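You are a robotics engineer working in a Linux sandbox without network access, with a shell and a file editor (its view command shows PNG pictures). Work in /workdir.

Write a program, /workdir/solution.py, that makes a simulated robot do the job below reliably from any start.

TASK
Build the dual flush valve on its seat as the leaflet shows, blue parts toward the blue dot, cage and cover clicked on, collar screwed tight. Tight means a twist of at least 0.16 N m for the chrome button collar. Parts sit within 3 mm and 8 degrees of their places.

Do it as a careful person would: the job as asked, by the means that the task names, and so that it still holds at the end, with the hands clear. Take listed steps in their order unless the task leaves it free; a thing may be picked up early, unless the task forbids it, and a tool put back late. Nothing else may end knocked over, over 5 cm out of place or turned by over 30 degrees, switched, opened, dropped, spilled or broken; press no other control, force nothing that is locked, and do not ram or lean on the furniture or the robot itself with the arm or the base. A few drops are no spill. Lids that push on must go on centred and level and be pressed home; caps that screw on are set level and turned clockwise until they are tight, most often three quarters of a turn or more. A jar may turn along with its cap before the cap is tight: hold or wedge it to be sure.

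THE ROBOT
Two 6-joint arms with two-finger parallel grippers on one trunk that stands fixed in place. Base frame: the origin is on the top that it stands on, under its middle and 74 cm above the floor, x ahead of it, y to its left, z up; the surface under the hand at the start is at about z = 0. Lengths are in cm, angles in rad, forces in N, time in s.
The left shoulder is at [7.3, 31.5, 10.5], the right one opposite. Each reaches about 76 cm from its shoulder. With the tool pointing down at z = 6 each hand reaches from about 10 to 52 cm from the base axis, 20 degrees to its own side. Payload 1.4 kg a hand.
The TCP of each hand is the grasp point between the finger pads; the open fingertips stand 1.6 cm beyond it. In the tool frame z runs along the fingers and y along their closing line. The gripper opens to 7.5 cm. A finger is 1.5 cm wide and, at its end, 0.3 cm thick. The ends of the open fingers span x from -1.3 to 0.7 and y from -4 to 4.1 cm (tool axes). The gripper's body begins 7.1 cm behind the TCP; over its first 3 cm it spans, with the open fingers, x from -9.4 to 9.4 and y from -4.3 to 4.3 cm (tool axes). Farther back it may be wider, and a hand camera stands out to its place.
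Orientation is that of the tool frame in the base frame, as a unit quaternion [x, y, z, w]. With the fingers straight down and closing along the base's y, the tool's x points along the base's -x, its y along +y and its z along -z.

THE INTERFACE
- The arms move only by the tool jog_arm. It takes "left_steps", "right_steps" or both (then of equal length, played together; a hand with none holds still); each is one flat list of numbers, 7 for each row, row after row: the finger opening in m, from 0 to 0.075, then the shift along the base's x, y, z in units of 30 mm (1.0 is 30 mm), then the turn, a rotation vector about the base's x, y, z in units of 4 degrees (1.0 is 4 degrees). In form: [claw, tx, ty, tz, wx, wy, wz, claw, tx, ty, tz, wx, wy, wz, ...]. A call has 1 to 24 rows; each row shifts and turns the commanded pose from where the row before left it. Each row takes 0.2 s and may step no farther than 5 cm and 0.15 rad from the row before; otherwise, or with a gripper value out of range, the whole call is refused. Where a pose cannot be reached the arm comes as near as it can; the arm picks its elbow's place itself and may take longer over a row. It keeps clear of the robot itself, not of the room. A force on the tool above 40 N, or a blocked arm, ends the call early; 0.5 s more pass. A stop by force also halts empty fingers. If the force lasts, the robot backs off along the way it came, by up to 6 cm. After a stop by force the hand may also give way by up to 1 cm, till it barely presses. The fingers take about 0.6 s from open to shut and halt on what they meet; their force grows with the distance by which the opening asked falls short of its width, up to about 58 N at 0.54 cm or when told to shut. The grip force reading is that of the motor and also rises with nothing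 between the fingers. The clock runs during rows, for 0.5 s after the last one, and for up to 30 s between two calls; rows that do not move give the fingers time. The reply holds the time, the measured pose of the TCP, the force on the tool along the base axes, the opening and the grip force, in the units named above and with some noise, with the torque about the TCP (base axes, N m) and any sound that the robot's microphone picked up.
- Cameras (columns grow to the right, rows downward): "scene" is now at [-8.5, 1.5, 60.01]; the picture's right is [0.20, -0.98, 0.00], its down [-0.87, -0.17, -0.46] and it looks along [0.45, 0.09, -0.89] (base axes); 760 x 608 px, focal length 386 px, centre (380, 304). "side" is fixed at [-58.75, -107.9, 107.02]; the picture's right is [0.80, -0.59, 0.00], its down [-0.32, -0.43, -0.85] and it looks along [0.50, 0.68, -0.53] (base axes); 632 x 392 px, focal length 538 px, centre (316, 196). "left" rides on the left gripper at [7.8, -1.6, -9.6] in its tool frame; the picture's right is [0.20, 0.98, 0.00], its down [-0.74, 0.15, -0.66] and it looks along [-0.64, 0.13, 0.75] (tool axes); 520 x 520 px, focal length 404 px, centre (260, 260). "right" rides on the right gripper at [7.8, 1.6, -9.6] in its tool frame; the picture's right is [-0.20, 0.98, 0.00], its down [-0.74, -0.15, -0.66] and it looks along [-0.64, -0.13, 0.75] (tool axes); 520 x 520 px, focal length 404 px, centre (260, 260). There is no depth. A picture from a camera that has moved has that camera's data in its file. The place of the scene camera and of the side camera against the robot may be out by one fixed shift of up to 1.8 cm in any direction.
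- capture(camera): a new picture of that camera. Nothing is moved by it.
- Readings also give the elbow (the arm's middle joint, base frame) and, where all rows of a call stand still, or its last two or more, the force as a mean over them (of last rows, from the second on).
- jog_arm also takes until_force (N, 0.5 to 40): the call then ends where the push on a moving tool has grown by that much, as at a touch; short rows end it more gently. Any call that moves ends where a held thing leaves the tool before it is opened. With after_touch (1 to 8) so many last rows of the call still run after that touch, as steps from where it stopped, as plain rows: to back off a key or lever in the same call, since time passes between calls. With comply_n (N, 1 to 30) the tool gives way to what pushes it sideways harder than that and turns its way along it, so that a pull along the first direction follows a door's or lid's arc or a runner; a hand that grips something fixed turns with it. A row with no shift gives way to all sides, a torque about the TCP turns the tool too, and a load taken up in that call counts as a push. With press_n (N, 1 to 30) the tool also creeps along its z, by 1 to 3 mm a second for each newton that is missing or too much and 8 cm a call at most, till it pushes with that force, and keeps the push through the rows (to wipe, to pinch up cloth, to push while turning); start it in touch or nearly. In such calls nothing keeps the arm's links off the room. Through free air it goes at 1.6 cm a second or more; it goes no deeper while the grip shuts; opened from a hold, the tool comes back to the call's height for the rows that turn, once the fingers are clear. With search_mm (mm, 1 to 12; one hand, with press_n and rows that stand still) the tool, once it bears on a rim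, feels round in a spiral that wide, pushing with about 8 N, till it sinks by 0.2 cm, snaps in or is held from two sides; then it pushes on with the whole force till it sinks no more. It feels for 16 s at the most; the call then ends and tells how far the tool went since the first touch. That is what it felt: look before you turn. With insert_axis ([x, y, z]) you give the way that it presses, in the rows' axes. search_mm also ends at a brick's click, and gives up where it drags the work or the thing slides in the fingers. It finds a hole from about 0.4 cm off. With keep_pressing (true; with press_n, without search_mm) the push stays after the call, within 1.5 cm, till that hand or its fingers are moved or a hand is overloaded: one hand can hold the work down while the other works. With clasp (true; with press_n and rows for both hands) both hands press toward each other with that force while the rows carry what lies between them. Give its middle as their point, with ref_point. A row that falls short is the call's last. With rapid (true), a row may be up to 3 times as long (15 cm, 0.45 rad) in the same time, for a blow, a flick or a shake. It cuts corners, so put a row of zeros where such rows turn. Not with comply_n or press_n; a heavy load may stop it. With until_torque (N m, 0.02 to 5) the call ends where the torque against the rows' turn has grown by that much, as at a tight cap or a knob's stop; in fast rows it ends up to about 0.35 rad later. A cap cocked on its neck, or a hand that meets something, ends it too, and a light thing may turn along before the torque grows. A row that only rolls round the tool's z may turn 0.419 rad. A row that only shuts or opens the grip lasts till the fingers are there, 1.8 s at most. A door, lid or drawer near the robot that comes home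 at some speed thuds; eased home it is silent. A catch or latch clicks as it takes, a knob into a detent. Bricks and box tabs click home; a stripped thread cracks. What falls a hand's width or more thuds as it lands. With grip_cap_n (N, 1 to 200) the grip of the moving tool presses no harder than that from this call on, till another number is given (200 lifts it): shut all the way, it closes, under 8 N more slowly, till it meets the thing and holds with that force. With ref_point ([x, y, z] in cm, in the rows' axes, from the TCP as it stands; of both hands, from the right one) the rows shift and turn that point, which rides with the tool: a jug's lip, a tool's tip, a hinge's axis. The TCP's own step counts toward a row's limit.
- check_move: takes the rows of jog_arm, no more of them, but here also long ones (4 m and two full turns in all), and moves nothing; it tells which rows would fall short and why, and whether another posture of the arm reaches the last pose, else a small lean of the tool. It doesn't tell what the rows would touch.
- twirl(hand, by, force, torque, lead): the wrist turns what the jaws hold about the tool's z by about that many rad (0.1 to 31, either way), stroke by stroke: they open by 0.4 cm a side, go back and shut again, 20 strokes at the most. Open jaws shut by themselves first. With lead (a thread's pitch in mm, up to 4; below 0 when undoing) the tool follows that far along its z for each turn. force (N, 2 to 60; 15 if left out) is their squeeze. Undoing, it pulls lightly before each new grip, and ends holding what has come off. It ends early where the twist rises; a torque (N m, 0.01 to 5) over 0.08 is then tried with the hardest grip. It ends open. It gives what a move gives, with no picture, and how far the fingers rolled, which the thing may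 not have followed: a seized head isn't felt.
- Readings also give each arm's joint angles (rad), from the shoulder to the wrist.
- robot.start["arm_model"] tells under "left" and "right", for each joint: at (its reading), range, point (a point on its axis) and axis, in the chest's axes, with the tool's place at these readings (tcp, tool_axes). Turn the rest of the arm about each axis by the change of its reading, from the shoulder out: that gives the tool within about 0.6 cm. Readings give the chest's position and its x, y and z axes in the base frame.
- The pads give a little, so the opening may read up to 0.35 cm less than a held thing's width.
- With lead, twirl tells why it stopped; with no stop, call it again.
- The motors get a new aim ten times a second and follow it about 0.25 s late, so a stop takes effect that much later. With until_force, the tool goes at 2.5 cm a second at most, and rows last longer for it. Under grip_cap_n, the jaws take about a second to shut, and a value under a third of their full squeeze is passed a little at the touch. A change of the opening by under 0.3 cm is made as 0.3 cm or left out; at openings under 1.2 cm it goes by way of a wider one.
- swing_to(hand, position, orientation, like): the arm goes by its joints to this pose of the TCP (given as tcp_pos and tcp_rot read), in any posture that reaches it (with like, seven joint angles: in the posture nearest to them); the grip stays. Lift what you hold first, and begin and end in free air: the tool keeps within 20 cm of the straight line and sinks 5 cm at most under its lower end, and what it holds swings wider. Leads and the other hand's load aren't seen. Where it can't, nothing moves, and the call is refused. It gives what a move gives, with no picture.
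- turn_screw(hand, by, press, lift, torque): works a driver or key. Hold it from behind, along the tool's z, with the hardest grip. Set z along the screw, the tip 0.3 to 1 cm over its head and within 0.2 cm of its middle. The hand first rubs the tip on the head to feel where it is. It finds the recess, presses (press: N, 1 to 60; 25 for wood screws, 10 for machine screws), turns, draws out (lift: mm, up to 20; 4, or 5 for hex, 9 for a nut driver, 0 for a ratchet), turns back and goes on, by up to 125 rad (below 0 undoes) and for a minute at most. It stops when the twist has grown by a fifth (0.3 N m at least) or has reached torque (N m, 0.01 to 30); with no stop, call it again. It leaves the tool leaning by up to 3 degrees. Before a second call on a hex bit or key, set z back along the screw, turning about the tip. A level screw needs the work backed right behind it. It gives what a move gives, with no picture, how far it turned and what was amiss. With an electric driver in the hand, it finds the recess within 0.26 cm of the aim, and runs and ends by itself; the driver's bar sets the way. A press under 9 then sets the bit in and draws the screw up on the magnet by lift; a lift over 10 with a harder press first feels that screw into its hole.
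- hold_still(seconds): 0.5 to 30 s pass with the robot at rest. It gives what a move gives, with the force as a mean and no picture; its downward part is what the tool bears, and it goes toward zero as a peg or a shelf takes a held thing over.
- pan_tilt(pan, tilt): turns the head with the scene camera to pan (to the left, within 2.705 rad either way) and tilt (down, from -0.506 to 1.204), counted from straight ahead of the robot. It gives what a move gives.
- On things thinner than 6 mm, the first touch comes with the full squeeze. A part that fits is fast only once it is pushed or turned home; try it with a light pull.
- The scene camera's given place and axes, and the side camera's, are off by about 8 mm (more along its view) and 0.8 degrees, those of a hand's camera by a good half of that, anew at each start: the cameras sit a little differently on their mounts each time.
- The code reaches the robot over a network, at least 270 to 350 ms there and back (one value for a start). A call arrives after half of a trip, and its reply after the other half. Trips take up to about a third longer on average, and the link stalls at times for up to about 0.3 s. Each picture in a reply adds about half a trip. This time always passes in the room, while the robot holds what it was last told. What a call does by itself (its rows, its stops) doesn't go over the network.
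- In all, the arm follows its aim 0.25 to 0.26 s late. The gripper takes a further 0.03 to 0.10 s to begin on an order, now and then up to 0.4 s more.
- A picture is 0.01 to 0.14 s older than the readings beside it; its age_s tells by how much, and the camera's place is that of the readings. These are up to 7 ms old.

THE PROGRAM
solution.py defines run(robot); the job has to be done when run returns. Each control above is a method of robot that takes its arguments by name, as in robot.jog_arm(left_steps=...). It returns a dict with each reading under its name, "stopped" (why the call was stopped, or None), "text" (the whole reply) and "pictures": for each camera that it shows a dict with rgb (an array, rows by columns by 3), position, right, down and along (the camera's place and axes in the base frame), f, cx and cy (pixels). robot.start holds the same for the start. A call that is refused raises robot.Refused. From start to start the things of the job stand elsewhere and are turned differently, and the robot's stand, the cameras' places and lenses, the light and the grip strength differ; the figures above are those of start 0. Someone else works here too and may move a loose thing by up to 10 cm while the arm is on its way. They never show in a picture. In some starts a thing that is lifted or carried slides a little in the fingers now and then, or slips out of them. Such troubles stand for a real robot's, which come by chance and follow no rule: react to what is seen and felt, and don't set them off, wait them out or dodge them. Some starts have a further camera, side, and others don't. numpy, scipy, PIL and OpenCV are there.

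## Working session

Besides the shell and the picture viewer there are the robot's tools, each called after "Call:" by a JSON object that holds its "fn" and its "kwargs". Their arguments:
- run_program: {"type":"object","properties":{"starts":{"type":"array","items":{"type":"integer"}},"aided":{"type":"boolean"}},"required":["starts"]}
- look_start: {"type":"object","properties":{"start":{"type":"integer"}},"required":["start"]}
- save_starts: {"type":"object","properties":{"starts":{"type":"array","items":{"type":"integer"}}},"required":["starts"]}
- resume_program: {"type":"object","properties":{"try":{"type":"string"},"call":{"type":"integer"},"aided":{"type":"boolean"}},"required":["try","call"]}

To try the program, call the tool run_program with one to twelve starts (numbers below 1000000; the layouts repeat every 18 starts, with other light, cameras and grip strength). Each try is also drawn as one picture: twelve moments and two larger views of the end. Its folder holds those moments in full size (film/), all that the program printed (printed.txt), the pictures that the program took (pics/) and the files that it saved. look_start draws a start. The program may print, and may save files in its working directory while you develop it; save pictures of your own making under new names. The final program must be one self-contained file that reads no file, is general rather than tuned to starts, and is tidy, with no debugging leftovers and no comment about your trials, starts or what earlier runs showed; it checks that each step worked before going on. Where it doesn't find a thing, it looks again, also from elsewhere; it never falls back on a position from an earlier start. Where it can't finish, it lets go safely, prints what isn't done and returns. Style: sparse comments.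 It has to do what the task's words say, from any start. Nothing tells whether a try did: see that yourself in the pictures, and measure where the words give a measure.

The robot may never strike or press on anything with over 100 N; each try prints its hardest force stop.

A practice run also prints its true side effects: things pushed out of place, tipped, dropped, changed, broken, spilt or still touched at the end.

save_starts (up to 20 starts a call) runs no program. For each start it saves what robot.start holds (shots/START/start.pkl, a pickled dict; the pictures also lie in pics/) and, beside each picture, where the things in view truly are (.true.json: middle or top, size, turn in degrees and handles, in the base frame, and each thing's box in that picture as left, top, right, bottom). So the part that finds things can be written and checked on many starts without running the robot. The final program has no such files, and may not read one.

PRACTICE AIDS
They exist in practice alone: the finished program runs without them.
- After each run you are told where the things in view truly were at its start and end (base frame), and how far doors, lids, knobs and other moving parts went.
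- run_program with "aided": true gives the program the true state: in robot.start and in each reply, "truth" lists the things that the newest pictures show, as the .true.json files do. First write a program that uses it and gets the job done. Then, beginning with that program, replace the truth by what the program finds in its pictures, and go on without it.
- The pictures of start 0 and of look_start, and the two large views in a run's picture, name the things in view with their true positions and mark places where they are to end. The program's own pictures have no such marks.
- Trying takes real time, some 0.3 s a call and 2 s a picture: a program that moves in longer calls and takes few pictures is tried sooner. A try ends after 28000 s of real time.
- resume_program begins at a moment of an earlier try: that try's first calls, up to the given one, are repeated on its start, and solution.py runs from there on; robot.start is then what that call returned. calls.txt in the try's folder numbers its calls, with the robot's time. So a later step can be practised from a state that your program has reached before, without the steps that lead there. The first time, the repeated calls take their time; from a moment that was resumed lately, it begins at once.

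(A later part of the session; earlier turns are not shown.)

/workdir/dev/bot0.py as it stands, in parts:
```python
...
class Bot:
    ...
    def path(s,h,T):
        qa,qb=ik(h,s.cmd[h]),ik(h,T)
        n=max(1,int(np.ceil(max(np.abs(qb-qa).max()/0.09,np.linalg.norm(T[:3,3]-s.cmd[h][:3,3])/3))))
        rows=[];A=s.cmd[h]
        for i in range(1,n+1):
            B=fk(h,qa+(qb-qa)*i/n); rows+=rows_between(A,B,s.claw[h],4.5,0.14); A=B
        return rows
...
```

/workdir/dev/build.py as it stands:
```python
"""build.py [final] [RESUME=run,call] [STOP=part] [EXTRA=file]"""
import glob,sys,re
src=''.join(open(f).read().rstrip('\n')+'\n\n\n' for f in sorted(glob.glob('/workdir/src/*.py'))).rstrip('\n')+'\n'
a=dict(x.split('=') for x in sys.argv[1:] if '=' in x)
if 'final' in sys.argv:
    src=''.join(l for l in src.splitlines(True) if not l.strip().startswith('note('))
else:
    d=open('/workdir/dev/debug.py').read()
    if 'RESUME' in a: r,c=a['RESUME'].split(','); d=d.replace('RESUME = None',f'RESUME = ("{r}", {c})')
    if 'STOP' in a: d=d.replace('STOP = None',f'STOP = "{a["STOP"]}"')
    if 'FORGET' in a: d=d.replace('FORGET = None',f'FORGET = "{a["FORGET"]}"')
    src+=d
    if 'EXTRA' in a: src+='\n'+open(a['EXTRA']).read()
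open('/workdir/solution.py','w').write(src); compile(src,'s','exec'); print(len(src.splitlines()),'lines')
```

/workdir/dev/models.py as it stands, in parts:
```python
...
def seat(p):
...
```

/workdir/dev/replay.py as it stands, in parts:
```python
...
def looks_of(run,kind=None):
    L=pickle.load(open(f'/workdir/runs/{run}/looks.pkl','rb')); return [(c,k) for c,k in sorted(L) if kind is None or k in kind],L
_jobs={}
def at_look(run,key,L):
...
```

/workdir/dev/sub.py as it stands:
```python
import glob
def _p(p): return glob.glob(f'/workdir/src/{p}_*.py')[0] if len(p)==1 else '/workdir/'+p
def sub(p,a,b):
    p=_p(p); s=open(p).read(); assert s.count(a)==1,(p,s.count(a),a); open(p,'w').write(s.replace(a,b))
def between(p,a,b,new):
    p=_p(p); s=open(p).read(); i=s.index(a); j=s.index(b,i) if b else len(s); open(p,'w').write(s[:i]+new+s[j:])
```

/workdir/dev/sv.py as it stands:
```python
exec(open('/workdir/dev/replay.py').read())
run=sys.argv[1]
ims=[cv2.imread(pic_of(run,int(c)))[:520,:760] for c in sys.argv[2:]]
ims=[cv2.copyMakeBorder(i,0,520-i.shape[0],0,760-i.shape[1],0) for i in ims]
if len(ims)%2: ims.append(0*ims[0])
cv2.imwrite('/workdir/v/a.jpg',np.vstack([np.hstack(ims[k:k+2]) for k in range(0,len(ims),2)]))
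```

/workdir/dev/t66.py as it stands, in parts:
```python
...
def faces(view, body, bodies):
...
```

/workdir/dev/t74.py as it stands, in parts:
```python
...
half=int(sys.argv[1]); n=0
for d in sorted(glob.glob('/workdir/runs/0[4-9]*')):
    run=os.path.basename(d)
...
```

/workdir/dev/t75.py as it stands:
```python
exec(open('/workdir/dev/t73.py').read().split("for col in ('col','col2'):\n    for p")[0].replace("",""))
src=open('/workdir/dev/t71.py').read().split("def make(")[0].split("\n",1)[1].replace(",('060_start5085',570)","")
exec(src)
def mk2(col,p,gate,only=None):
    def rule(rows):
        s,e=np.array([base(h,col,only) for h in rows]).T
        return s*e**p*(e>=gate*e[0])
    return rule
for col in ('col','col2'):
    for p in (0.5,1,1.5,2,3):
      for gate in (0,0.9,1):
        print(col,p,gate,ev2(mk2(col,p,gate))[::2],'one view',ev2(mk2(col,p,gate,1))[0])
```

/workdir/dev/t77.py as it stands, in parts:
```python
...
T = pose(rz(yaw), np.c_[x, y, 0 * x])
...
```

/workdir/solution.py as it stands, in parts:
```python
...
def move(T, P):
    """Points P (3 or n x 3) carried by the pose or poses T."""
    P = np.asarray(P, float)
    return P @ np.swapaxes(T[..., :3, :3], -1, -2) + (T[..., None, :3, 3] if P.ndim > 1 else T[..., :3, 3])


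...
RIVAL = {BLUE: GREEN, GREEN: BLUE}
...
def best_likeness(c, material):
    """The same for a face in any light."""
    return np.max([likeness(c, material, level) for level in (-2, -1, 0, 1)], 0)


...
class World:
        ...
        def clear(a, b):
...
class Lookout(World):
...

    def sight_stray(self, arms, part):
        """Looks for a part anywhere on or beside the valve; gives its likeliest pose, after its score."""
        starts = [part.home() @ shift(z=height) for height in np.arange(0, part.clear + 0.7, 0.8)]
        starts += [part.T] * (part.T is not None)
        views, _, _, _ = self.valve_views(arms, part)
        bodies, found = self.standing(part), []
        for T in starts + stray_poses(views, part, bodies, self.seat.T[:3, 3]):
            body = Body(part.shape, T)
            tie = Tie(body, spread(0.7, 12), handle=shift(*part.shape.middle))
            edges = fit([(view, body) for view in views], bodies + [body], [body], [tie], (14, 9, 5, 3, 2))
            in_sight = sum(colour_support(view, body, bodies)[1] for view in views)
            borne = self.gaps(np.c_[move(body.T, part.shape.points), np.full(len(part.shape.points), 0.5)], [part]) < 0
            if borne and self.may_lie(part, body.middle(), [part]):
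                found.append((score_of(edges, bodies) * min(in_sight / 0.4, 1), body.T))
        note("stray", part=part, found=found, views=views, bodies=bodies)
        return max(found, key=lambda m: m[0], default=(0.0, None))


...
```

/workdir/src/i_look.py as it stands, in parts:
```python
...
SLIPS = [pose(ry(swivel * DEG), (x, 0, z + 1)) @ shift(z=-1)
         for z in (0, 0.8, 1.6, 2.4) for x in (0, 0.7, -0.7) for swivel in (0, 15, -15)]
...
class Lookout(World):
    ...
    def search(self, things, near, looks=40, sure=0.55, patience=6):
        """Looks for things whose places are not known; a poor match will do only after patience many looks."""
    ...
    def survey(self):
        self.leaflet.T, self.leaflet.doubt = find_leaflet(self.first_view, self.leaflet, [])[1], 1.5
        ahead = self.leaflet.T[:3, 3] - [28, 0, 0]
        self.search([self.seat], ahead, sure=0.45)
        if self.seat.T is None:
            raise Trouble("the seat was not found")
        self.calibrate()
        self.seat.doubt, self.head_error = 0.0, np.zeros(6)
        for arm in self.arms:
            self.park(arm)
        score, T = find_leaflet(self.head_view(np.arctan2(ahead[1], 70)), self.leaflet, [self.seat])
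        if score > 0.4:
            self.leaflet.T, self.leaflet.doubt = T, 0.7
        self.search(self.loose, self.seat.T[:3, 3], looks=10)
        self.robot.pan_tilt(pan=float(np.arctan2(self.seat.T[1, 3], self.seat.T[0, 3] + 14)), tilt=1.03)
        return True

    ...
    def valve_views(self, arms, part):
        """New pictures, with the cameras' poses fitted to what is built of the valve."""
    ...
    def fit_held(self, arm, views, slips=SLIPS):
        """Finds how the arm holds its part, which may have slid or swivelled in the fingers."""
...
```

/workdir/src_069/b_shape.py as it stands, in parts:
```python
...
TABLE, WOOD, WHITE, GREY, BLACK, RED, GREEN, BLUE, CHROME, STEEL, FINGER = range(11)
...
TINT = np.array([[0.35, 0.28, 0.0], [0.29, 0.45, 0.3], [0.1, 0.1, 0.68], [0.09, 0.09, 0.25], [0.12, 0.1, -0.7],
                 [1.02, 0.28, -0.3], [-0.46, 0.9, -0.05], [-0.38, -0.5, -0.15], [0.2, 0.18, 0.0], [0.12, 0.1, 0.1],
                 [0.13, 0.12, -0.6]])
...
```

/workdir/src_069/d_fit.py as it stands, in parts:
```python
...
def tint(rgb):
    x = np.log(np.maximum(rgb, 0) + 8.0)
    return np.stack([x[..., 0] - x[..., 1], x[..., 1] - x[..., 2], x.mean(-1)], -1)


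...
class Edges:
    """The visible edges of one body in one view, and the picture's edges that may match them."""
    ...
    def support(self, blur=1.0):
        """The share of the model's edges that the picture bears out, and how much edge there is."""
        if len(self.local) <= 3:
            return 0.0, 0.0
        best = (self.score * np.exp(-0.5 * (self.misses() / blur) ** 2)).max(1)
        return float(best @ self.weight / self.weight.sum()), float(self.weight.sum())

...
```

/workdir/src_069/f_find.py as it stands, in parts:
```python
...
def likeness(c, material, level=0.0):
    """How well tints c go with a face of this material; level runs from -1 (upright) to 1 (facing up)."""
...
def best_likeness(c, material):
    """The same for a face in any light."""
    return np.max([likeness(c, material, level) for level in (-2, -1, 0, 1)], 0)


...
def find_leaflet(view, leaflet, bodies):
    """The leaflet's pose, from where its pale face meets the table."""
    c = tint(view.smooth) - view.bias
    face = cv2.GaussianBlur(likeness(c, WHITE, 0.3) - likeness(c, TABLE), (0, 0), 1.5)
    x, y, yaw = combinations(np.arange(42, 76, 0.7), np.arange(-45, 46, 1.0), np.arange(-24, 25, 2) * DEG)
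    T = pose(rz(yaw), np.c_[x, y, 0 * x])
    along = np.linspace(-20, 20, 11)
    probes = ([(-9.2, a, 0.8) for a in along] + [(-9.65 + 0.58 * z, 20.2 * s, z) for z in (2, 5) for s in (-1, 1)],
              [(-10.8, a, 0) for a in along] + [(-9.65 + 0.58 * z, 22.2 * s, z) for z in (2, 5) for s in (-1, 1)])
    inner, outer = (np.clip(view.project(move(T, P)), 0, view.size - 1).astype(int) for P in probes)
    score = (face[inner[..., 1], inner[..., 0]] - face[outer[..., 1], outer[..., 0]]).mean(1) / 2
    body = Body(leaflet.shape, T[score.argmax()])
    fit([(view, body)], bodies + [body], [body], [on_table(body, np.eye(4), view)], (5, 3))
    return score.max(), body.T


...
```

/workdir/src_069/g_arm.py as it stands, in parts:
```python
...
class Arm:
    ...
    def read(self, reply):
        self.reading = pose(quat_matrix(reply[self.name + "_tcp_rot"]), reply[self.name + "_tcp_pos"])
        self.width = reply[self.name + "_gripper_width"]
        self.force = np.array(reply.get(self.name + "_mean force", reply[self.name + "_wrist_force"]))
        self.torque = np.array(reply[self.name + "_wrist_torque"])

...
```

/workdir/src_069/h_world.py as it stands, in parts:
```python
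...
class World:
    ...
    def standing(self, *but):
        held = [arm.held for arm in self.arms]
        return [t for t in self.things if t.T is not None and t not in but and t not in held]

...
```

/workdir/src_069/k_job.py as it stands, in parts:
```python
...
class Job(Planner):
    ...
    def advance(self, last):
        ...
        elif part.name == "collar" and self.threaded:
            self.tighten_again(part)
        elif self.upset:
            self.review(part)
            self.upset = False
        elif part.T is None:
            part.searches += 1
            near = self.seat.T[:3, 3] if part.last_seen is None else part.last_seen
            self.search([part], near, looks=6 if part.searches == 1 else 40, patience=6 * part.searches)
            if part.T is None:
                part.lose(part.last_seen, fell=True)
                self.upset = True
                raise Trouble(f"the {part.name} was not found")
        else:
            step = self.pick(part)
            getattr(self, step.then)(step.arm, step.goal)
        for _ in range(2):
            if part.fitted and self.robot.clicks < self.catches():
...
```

```bash
cd /workdir/dev; cat > e25.py <<'E'
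from sub import *
sub('f','''    """The leaflet's pose, from where its pale face meets the table."""
    c = tint(view.smooth) - view.bias
    face = cv2.GaussianBlur(likeness(c, WHITE, 0.3) - likeness(c, TABLE), (0, 0), 1.5)
''','''    """The leaflet's pose, from where its pale face, however dimly lit, meets the brown table."""
    c, pale = (tint(view.smooth) - view.bias - TINT[TABLE])[..., :2], 0.7 * (TINT[WHITE] - TINT[TABLE])[:2]
    face = cv2.GaussianBlur(np.clip(c @ pale / (pale @ pale), 0, 1), (0, 0), 1.5)
''')
sub('f','''outer[..., 0]]).mean(1) / 2
''','''outer[..., 0]]).mean(1)
''')
sub('i','''        if score > 0.4:
            self.leaflet.T,''','''        if score > 0.6:
            self.leaflet.T,''')
sub('k','''            self.search([part], near, looks=6 if part.searches == 1 else 40, patience=6 * part.searches)
''','''            # Now and then all loose things are sought anew, in case this part was taken for one of them.
            sought = [part] if part.searches % 3 else [thing for thing in self.loose if not thing.fitted]
            self.search(sought, near, looks=6 if part.searches == 1 else 40, patience=6 * part.searches)
''')
E
python3 e25.py; cd ..; python3 dev/build.py; grep -n "TROUBLE" -B14 -A6 runs/069_start110/log.txt | grep -v "settle\|sink" | cut -c1-180 | head -60; grep -n "TROUBLE" -B9 -A5 runs/069_start125/log.txt | grep -v "settle\|sink" | cut -c1-180
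```

```text
2902 lines
99-[187]   gripped {}  F [-0.32  0.26  0.57] M [ 0.04  0.02 -0.04] w 3.55
100-[192] held blue float own 0.47/132 0.43/57 base 0.56/195 0.64/303 grip [0.0 -0.0 -0.0mm 0.0 -0.0 -0.0deg] local [-0.6 -1.4 0.6mm 0.1 -0.2 0.2deg]
101-[192]   hover blue float [0.9 0.4 15.1mm -0.1 0.4 -0.0deg]
108-[200] held blue float own 0.50/128 0.47/57 base 0.57/188 0.62/301 grip [0.0 0.0 -0.1mm -0.0 -0.0 0.0deg] local [-0.4 -1.0 1.4mm 0.1 -0.2 0.2deg]
109-[200]   hover blue float [-0.3 -0.0 -2.2mm 0.1 0.4 -0.0deg]
112-[204] SLIP blue float 0.17 -> 0.17 [0.8 -0.5 -1.6mm 0.8 2.4 -0.4deg]
113:[204] TROUBLE the blue float is not to be seen in the fingers
114-[219] stray blue float [('0.37', [33.6, 2.6, 7.5], 180), ('0.37', [33.6, 2.6, 7.5], 180), ('0.37', [33.6, 2.6, 7.5], 0)]
115-[219]   result blue float [0.5 -0.0 0.8mm 0.0 0.0 -0.0deg]
116-[219] ===== green float 638s
117-[219] plan green float right cost 0.2+0.6 tilt 20 tcp z 2.39 at [ 48.53 -24.37  -0.  ]  []
118-[221] inspect green float score 0.79 edges 0.81 102 moved [1.6 -3.6 2.6mm -0.5 -0.6 -0.0deg] z 0.26
119-[224]   reach {'crept': array([0., 0., 0.])} [-0.3 -0.1 -1.2mm -0.1 0.4 -0.0deg] F [ 0.2 -1.3  0. ] M [-0.05  0.04  0.01] w 5.22
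120-[225]   gripped {}  F [-0.1  -0.04  0.56] M [0.   0.06 0.05] w 2.89
121-[229]    REPLY stopped in row 14 (right hand): the held thing left the tool; the commanded pose is now the measured one ['heard: thud', 'stopped in row 14 (right hand): the hel
122:[229] TROUBLE the right arm stopped short (the green float slipped out)
123-[242] stray green float [('0.36', [40.0, -16.2, 4.8], 159), ('0.36', [40.0, -16.2, 4.8], 158), ('0.31', [40.1, -16.2, 5.0], 171)]
124-[242]   result green float [62.5 -87.9 -18.8mm 7.8 19.9 -0.1deg]
125-[244] placed blue float own 0.56/70 base 0.61/355 0.68/277
126-[244]   result blue float [1.0 -0.1 0.2mm -0.2 -0.1 -0.0deg]
127-[244] plan green float right cost 1.1+0.9 tilt 30 tcp z 3.00 at [ 39.58 -16.05   3.6 ]  []
128-[248] inspect green float score 0.77 edges 0.82 66 moved [83.2 -50.2 -32.5mm -7.9 -20.3 0.0deg] z 0.35
5-[43] search {'low': {'rod stand': 0.53, 'cage': 0.42, 'blue button': 0.27}}
6-[46] search {'low': {'rod stand': 0.53, 'cage': 0.42, 'blue button': 0.41}}
7-[48] search {'low': {'rod stand': 0.53, 'cage': 0.42}}
8-[50] search {'low': {'rod stand': 0.53, 'cage': 0.42}}
9-[51] found {'leaflet': [65.0, 28.2], 'seat': [35.0, 21.2], 'rod stand': [28.6, -2.4], 'nest': [37.8, 36.3], 'washer': [17.4, 24.8], 'lift tube': [28.0, 35.9], 'cage': [46.6, -10.
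10-[51] ===== washer 273s
11-[51] plan washer left cost 0.7+1.1 tilt -0 tcp z 2.17 at [17.35 24.75 -0.  ]  []
12-[53] inspect washer score 0.75 edges 0.65 164 moved [-2.3 1.2 0.1mm 0.1 -0.0 0.0deg] z 0.01
13-[55]    REPLY None ["left hand out of reach, approached as far as the arm can: row 1 (row 1: the arm would meet the robot's body; short by 0.5 cm and 0.017 rad)"]
14:[55] TROUBLE the left arm stopped short (out of reach)
15-[57] plan washer left cost 1.1+2.0 tilt -15 tcp z 2.15 at [17.13 24.87  0.01]  []
16-[60] inspect washer score 0.72 edges 0.57 156 moved [0.3 1.5 0.6mm -0.9 -0.1 -0.0deg] z 0.07
17-[63]    REPLY None ["left hand out of reach, approached as far as the arm can: row 1 (row 1: the arm would meet the robot's body; short by 0.4 cm and 0.0 rad)"]
18:[63] TROUBLE the left arm stopped short (out of reach)
19-[65] plan washer left cost 3.8+1.1 tilt -0 tcp z 2.17 at [17.15 25.02  0.07]  []
20-[68] inspect washer score 0.75 edges 0.66 167 moved [-0.8 -1.8 -0.7mm 0.8 0.3 -0.0deg] z 0.01
21-[71]   reach {'crept': array([0., 0., 0.])} [-0.3 0.4 -0.9mm -0.2 0.4 0.0deg] F [-1.5  0.3  0.6] M [ 0.03  0.02 -0.01] w 6.99
22-[72]   gripped {}  F [ 0.46 -0.04  1.17] M [ 0.   -0.03  0.  ] w 4.44
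23-[78] held washer own 0.57/157 0.65/45 base 0.68/502 0.65/340 grip [-0.0 0.0 0.1mm 0.3 0.7 -1.2deg] local [-1.8 0.3 -0.1mm -0.0 0.1 -0.0deg]
```

```bash
cd /workdir; sed -n 100,116p runs/069_start110/log.txt | cut -c1-200; sed -n 198,212p runs/069_start110/calls.txt; python3 dev/sv.py 069_start110 199 200 203 204
```

```text
[192] held blue float own 0.47/132 0.43/57 base 0.56/195 0.64/303 grip [0.0 -0.0 -0.0mm 0.0 -0.0 -0.0deg] local [-0.6 -1.4 0.6mm 0.1 -0.2 0.2deg]
[192]   hover blue float [0.9 0.4 15.1mm -0.1 0.4 -0.0deg]
[193]   settle {'q': array([ -4.3,  13.2, -12.1,   9.5,  -7. ,  -4.5])} [0.8 -0.2 -1.6mm 0.1 0.6 -0.1deg] F [ 2.8 -0.3  1.2] M [-0.03  0.02 -0.04] w 3.55
[194]   settle {'q': array([-3. , -1.7,  5.7, -1.6, -4.4, -2.5])} [-0.3 0.8 -0.9mm -0.1 0.2 -0.0deg] F [ 1.9 -1.3  0.7] M [ 0.02  0.02 -0.04] w 3.55
[195]   settle {'q': array([ 2.5, -0.3,  4.5, -1.4,  1.4,  1.9])} [-1.1 -0.1 -1.2mm 0.2 0.1 -0.0deg] F [ 1.6 -1.1  0.6] M [ 0.01  0.02 -0.01] w 3.55
[196]   settle {'q': array([ 0.8, -3.8,  7. , -4.4, -1. ,  2.7])} [-0.8 -0.1 -0.4mm -0.1 0.0 0.1deg] F [ 1.8 -1.6  0.6] M [-0.03  0.05  0.01] w 3.55
[197]   settle {'q': array([-0.6,  0.2, -3.9,  1.1, -3.8, -0.9])} [0.1 -0.8 1.1mm -0.3 0.0 -0.1deg] F [ 1.8 -0.7  0.5] M [ 0.    0.   -0.01] w 3.55
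[198]   settle {'q': array([-2.3,  5.7, -3.1,  5.1, -3.8,  0.3])} [-0.3 0.4 -1.3mm 0.1 0.5 0.1deg] F [ 1.6 -1.5  0. ] M [ 0.02  0.   -0.02] w 3.55
[200] held blue float own 0.50/128 0.47/57 base 0.57/188 0.62/301 grip [0.0 0.0 -0.1mm -0.0 -0.0 0.0deg] local [-0.4 -1.0 1.4mm 0.1 -0.2 0.2deg]
[200]   hover blue float [-0.3 -0.0 -2.2mm 0.1 0.4 -0.0deg]
[201]   sink {'rows': 24, 'gone': 0.78} [-0.7 -0.4 -7.8mm -1.1 -1.4 0.1deg] F [ 2.4  -0.76  4.05] M [0.07 0.01 0.  ] w 3.55
[202]   sink {'rows': 4, 'gone': 7.26} [0.5 -0.1 -72.6mm -1.3 -0.9 0.6deg] F [0.28 0.83 5.08] M [ 0.    0.09 -0.04] w 3.57
[204] SLIP blue float 0.17 -> 0.17 [0.8 -0.5 -1.6mm 0.8 2.4 -0.4deg]
[204] TROUBLE the blue float is not to be seen in the fingers
[219] stray blue float [('0.37', [33.6, 2.6, 7.5], 180), ('0.37', [33.6, 2.6, 7.5], 180), ('0.37', [33.6, 2.6, 7.5], 0)]
[219]   result blue float [0.5 -0.0 0.8mm 0.0 0.0 -0.0deg]
[219] ===== green float 638s
198 518.3 s jog_arm
199 518.6 s capture
200 519.1 s capture
201 525.4 s jog_arm
202 547.0 s jog_arm
203 547.3 s capture
204 547.8 s capture
205 550.1 s jog_arm
206 553.6 s jog_arm
207 554.8 s jog_arm
208 560.4 s jog_arm
209 564.6 s jog_arm
210 566.1 s jog_arm
211 571.8 s jog_arm
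212 575.6 s jog_arm
```

View /workdir/v/a.jpg

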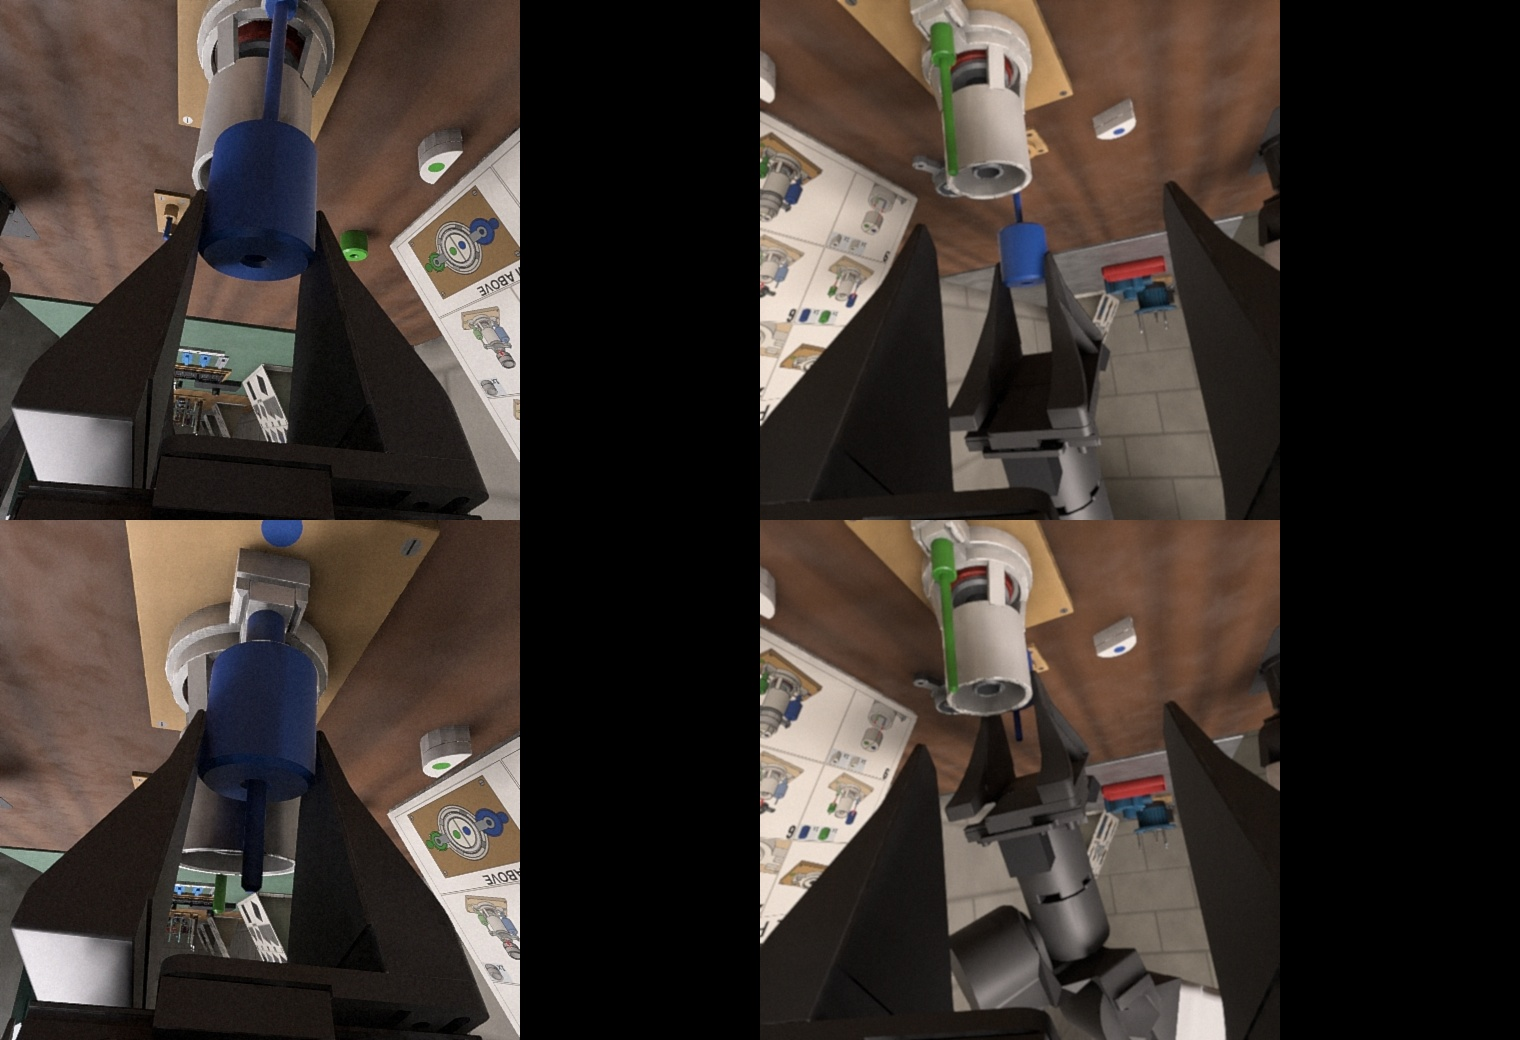

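```bash
cd /workdir; cat > dev/t79.py <<'E'
exec(open('/workdir/dev/replay.py').read())
exec(open('/workdir/dev/t66.py').read().split('out=[]\n')[1].split('def hyps')[0])
run='069_start110'; keys,L=looks_of(run,['sight_held']); key=[k for k in keys if k[0]==202][0]
job,a=at_look(run,key,L); arm=a[0]; part=arm.held; part.T=arm.T@arm.grip
views=job.valve_views([arm]+a[1],part)[0]
try: job.fit_held(arm,views,SLIPS[:1])
except Trouble: pass
for v in views:
    c,m=faces(v,part,job.standing()); e=Edges(v,part,job.standing()+[part]); e.search(2.5)
    print(len(c),np.percentile(c.astype(float),[10,50,90],axis=0).round(2) if len(c) else '',best_likeness(c.astype(float),BLUE).mean(),e.support())
D=pickle.load(open('/tmp/sd0.pkl','rb'))+pickle.load(open('/tmp/sd1.pkl','rb'))
for mat in (BLUE,GREEN):
    C=np.vstack([np.median(c[m==mat].astype(float),0) for d in D for c,m in d['a'][0]['faces'] if (m==mat).sum()>30])
    print(mat,TINT[mat],len(C))
    for lo,hi in ((-3,-1),(-1,-.8),(-.8,-.6),(-.6,-.4),(-.4,-.2),(-.2,0),(0,1)):
        k=(C[:,2]>lo)&(C[:,2]<=hi)
        if k.any(): print('  ',lo,hi,k.sum(),np.percentile(C[k,:2],[10,50,90],axis=0).round(2).tolist(), best_likeness(C[k],mat).mean().round(2))
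E
python3 dev/t79.py
```

```text
1007 [[-0.19 -0.4  -1.05]
 [-0.05 -0.31 -0.8 ]
 [ 0.03 -0.2  -0.5 ]] 0.29211248038460313 (0.356367181456712, 123.1182434422385)
78 [[ 0.04 -0.26 -0.55]
 [ 0.11 -0.    0.17]
 [ 0.28  0.12  0.51]] 0.04392023125222564 (0.23439907098060503, 11.661882491090346)
7 [-0.38 -0.5  -0.15] 138
   -0.8 -0.6 19 [[-0.28, -0.42], [-0.04, -0.23], [0.05, -0.08]] 0.33
   -0.6 -0.4 34 [[-0.22, -0.42], [-0.07, -0.3], [0.04, -0.12]] 0.41
   -0.4 -0.2 44 [[-0.3, -0.49], [-0.24, -0.42], [-0.09, -0.32]] 0.75
   -0.2 0 34 [[-0.35, -0.51], [-0.31, -0.47], [-0.13, -0.35]] 0.87
   0 1 7 [[-0.37, -0.5], [-0.32, -0.48], [0.05, -0.1]] 0.61
6 [-0.46  0.9  -0.05] 125
   -0.8 -0.6 9 [[-0.32, 0.35], [-0.07, 0.41], [-0.02, 0.86]] 0.38
   -0.6 -0.4 30 [[-0.39, 0.42], [-0.27, 0.7], [-0.08, 0.9]] 0.71
   -0.4 -0.2 40 [[-0.45, 0.6], [-0.38, 0.83], [-0.22, 0.94]] 0.89
   -0.2 0 30 [[-0.51, 0.82], [-0.48, 0.88], [-0.38, 0.97]] 0.96
   0 1 16 [[-0.52, 0.34], [-0.36, 0.75], [-0.09, 0.99]] 0.63
```

```bash
cd /workdir/dev; cp ../solution.py /tmp/old_solution.py; cat > e26.py <<'E'
from sub import *
sub('f','''    """The same for a face in any light."""
    return np.max([likeness(c, material, level) for level in (-2, -1, 0, 1)], 0)
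''','''    """The same for a face in any light; blue and green fade toward grey in deep shade."""
    shaded = [likeness(c * (2.6, 1.9, 1) - (0.19, 0.1, 0), material, -2)] if material in RIVAL else []
    return np.max([likeness(c, material, level) for level in (-2, -1, 0, 1)] + shaded, 0)
''')
E
python3 e26.py; cd ..; python3 dev/build.py; head -20 dev/lib.py; cat > dev/t80.py <<'E'
exec(open('/workdir/dev/replay.py').read())
half=int(sys.argv[1]); new=best_likeness
def old(c,m): return np.max([likeness(c, m, level) for level in (-2, -1, 0, 1)], 0)
n=0
for d in sorted(glob.glob('/workdir/runs/0[4-9]*')):
    run=os.path.basename(d)
    if not os.path.exists(d+'/looks.pkl') or run<'046': continue
    try: keys,L=looks_of(run,['sight_stray'])
    except Exception: continue
    for key in keys[:3]:
        job,a=at_look(run,key,L); part=a[1]
        if not (part.colour in RIVAL or 'button' in part.name): continue
        n+=1
        if n%2!=half: continue
        s=f'{run} {key[0]} {part.name}'
        for f in (old,new):
            best_likeness=f
            job,a=at_look(run,key,L)
            try:
                sc,T=job.sight_stray(*a); s+=f' | {sc:.2f} {None if T is None else (move(T,part.shape.middle)-job.seat.T[:3,3]).round(1)}'
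            except Exception as e: s+=repr(e)
        print(s,flush=True)
    _jobs.clear()
E
(timeout 550 python3 dev/t80.py 0 > /tmp/l0 2>&1 &  timeout 550 python3 dev/t80.py 1 > /tmp/l1 2>&1; wait); sort /tmp/l0 /tmp/l1 | cut -c1-170
```

```text
2903 lines
import pickle,glob,json,time,sys,os
os.environ['OPENBLAS_NUM_THREADS']='1'
for f in sorted(glob.glob('/workdir/src/*.py')): exec(compile(open(f).read(),f,'exec'))
exec(open('/workdir/dev/models.py').read())
from mont import mont
np.set_printoptions(precision=2,suppress=True,linewidth=170)
def draw(view,found,scale=2,box=None,col=None):
    pts=np.vstack([e.view.project(move(e.body.T,e.local)) for e in found if e.view is view]+[np.zeros((0,2))])
    if box is None:
        lo=np.maximum(pts.min(0)-15,0).astype(int); hi=np.minimum(pts.max(0)+15,view.size).astype(int)
    else: lo,hi=np.array(box[:2]),np.array(box[2:])
    im=cv2.resize(view.rgb[lo[1]:hi[1],lo[0]:hi[0],::-1],None,fx=scale,fy=scale,interpolation=cv2.INTER_CUBIC)
    for e in found:
        if e.view is not view or not len(e.local): continue
        px=e.view.project(move(e.body.T,e.local))
        ok=(e.score*np.exp(-0.5*(e.misses()/1.0)**2)).max(1)>0.25 if hasattr(e,'score') else np.ones(len(px),bool)
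        for p,o in zip(px,ok):
            q=((p-lo+0.5)*scale-0.5)*16; cv2.circle(im,(int(q[0]),int(q[1])),20,(255,0,255) if o else (0,255,255),-1,cv2.LINE_AA,4)
    return im
def aim(v,b,bodies,reach=45,step=1.5):
047_start1 291 green float | 0.08 [ 0.5 -4.7  6.9] | 0.08 [ 0.5 -4.7  6.9]
047_start4 236 blue float | 0.37 [-14.    2.3   1.7] | 0.39 [-14.    2.3   1.7]
048_start9 969 green button | 0.29 [-0.1 -0.8 16.2] | 0.29 [-0.1 -0.8 16.2]
049_start14 516 green push rod | 0.02 [-0.1 -0.3 15.5] | 0.02 [-0.1 -0.3 15.5]
049_start14 627 green push rod | 0.07 [-0.  -1.3 13.6] | 0.07 [-0.  -1.3 13.6]
050_start51 548 blue button | 0.36 [-0.2  1.4 16.2] | 0.36 [-0.2  1.4 16.2]
050_start52 566 green button | 0.49 [ 0.4 -0.8 16.3] | 0.49 [ 0.4 -0.8 16.3]
052_start66 535 green button | 0.26 [ 0.  -0.3 18.2] | 0.26 [ 0.  -0.3 18.2]
053_start79 235 blue float | 0.02 [0.4 4.7 7.4] | 0.02 [0.4 4.7 7.4]
060_start5034 205 blue float | 0.63 [11.8  2.3  1.7] | 0.63 [11.8  2.3  1.7]
068_start110 539 blue button | 0.22 [-1.2  0.6 15.6] | 0.22 [-1.2  0.6 15.6]
069_start110 217 blue float | 0.37 [-0.1  5.   7.5] | 0.49 [-0.1  5.   7.5]
069_start110 240 green float | 0.36 [  6.4 -13.8   4.8] | 0.41 [  6.9 -14.1   4.6]
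```

```bash
cd /workdir; python3 dev/t67.py >/dev/null; python3 dev/t75.py | grep "^col 2 0 "; python3 dev/t73.py | tail -15 | cut -c1-90; python3 dev/t79.py | head -6
```

```text
col 2 0 ({'a': 0, 'b': 0}, array([0.02, 0.14, 0.19, 0.28, 0.35, 0.56])) one view {'a': 11, 'b': 11}
col 0 0 150
col 0.5 0 150
col2 0 0 150
col2 0.5 0 150
blue button [0.18 0.34 0.48 0.6 ] [0.18 0.42 0.52 0.63]
blue float [0.13 0.35 0.42 0.51] [0.14 0.39 0.48 0.57]
blue push rod [0.36 0.38 0.45 0.54] [0.39 0.42 0.5  0.58]
cage [0.51 0.51 0.54 0.58] [0.55 0.55 0.58 0.62]
collar [0.52 0.54 0.56 0.58] [0.52 0.54 0.56 0.58]
cover [0.53 0.54 0.57 0.63] [0.53 0.54 0.57 0.63]
green button [0.22 0.4  0.52 0.6 ] [0.25 0.47 0.58 0.65]
green float [0.49 0.54 0.56 0.65] [0.54 0.59 0.63 0.68]
green push rod [0.47 0.48 0.63 0.67] [0.5  0.52 0.66 0.73]
lift tube [0.48 0.49 0.53 0.56] [0.48 0.49 0.53 0.56]
washer [0.58 0.6  0.62 0.66] [0.58 0.6  0.62 0.66]
1007 [[-0.19 -0.4  -1.05]
 [-0.05 -0.31 -0.8 ]
 [ 0.03 -0.2  -0.5 ]] 0.5816077068401007 (0.356367181456712, 123.1182434422385)
78 [[ 0.04 -0.26 -0.55]
 [ 0.11 -0.    0.17]
 [ 0.28  0.12  0.51]] 0.04895632676025133 (0.23439907098060503, 11.661882491090346)
```

```bash
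cd /workdir; python3 dev/build.py; cp -r src src_070
```

```text
2903 lines
```

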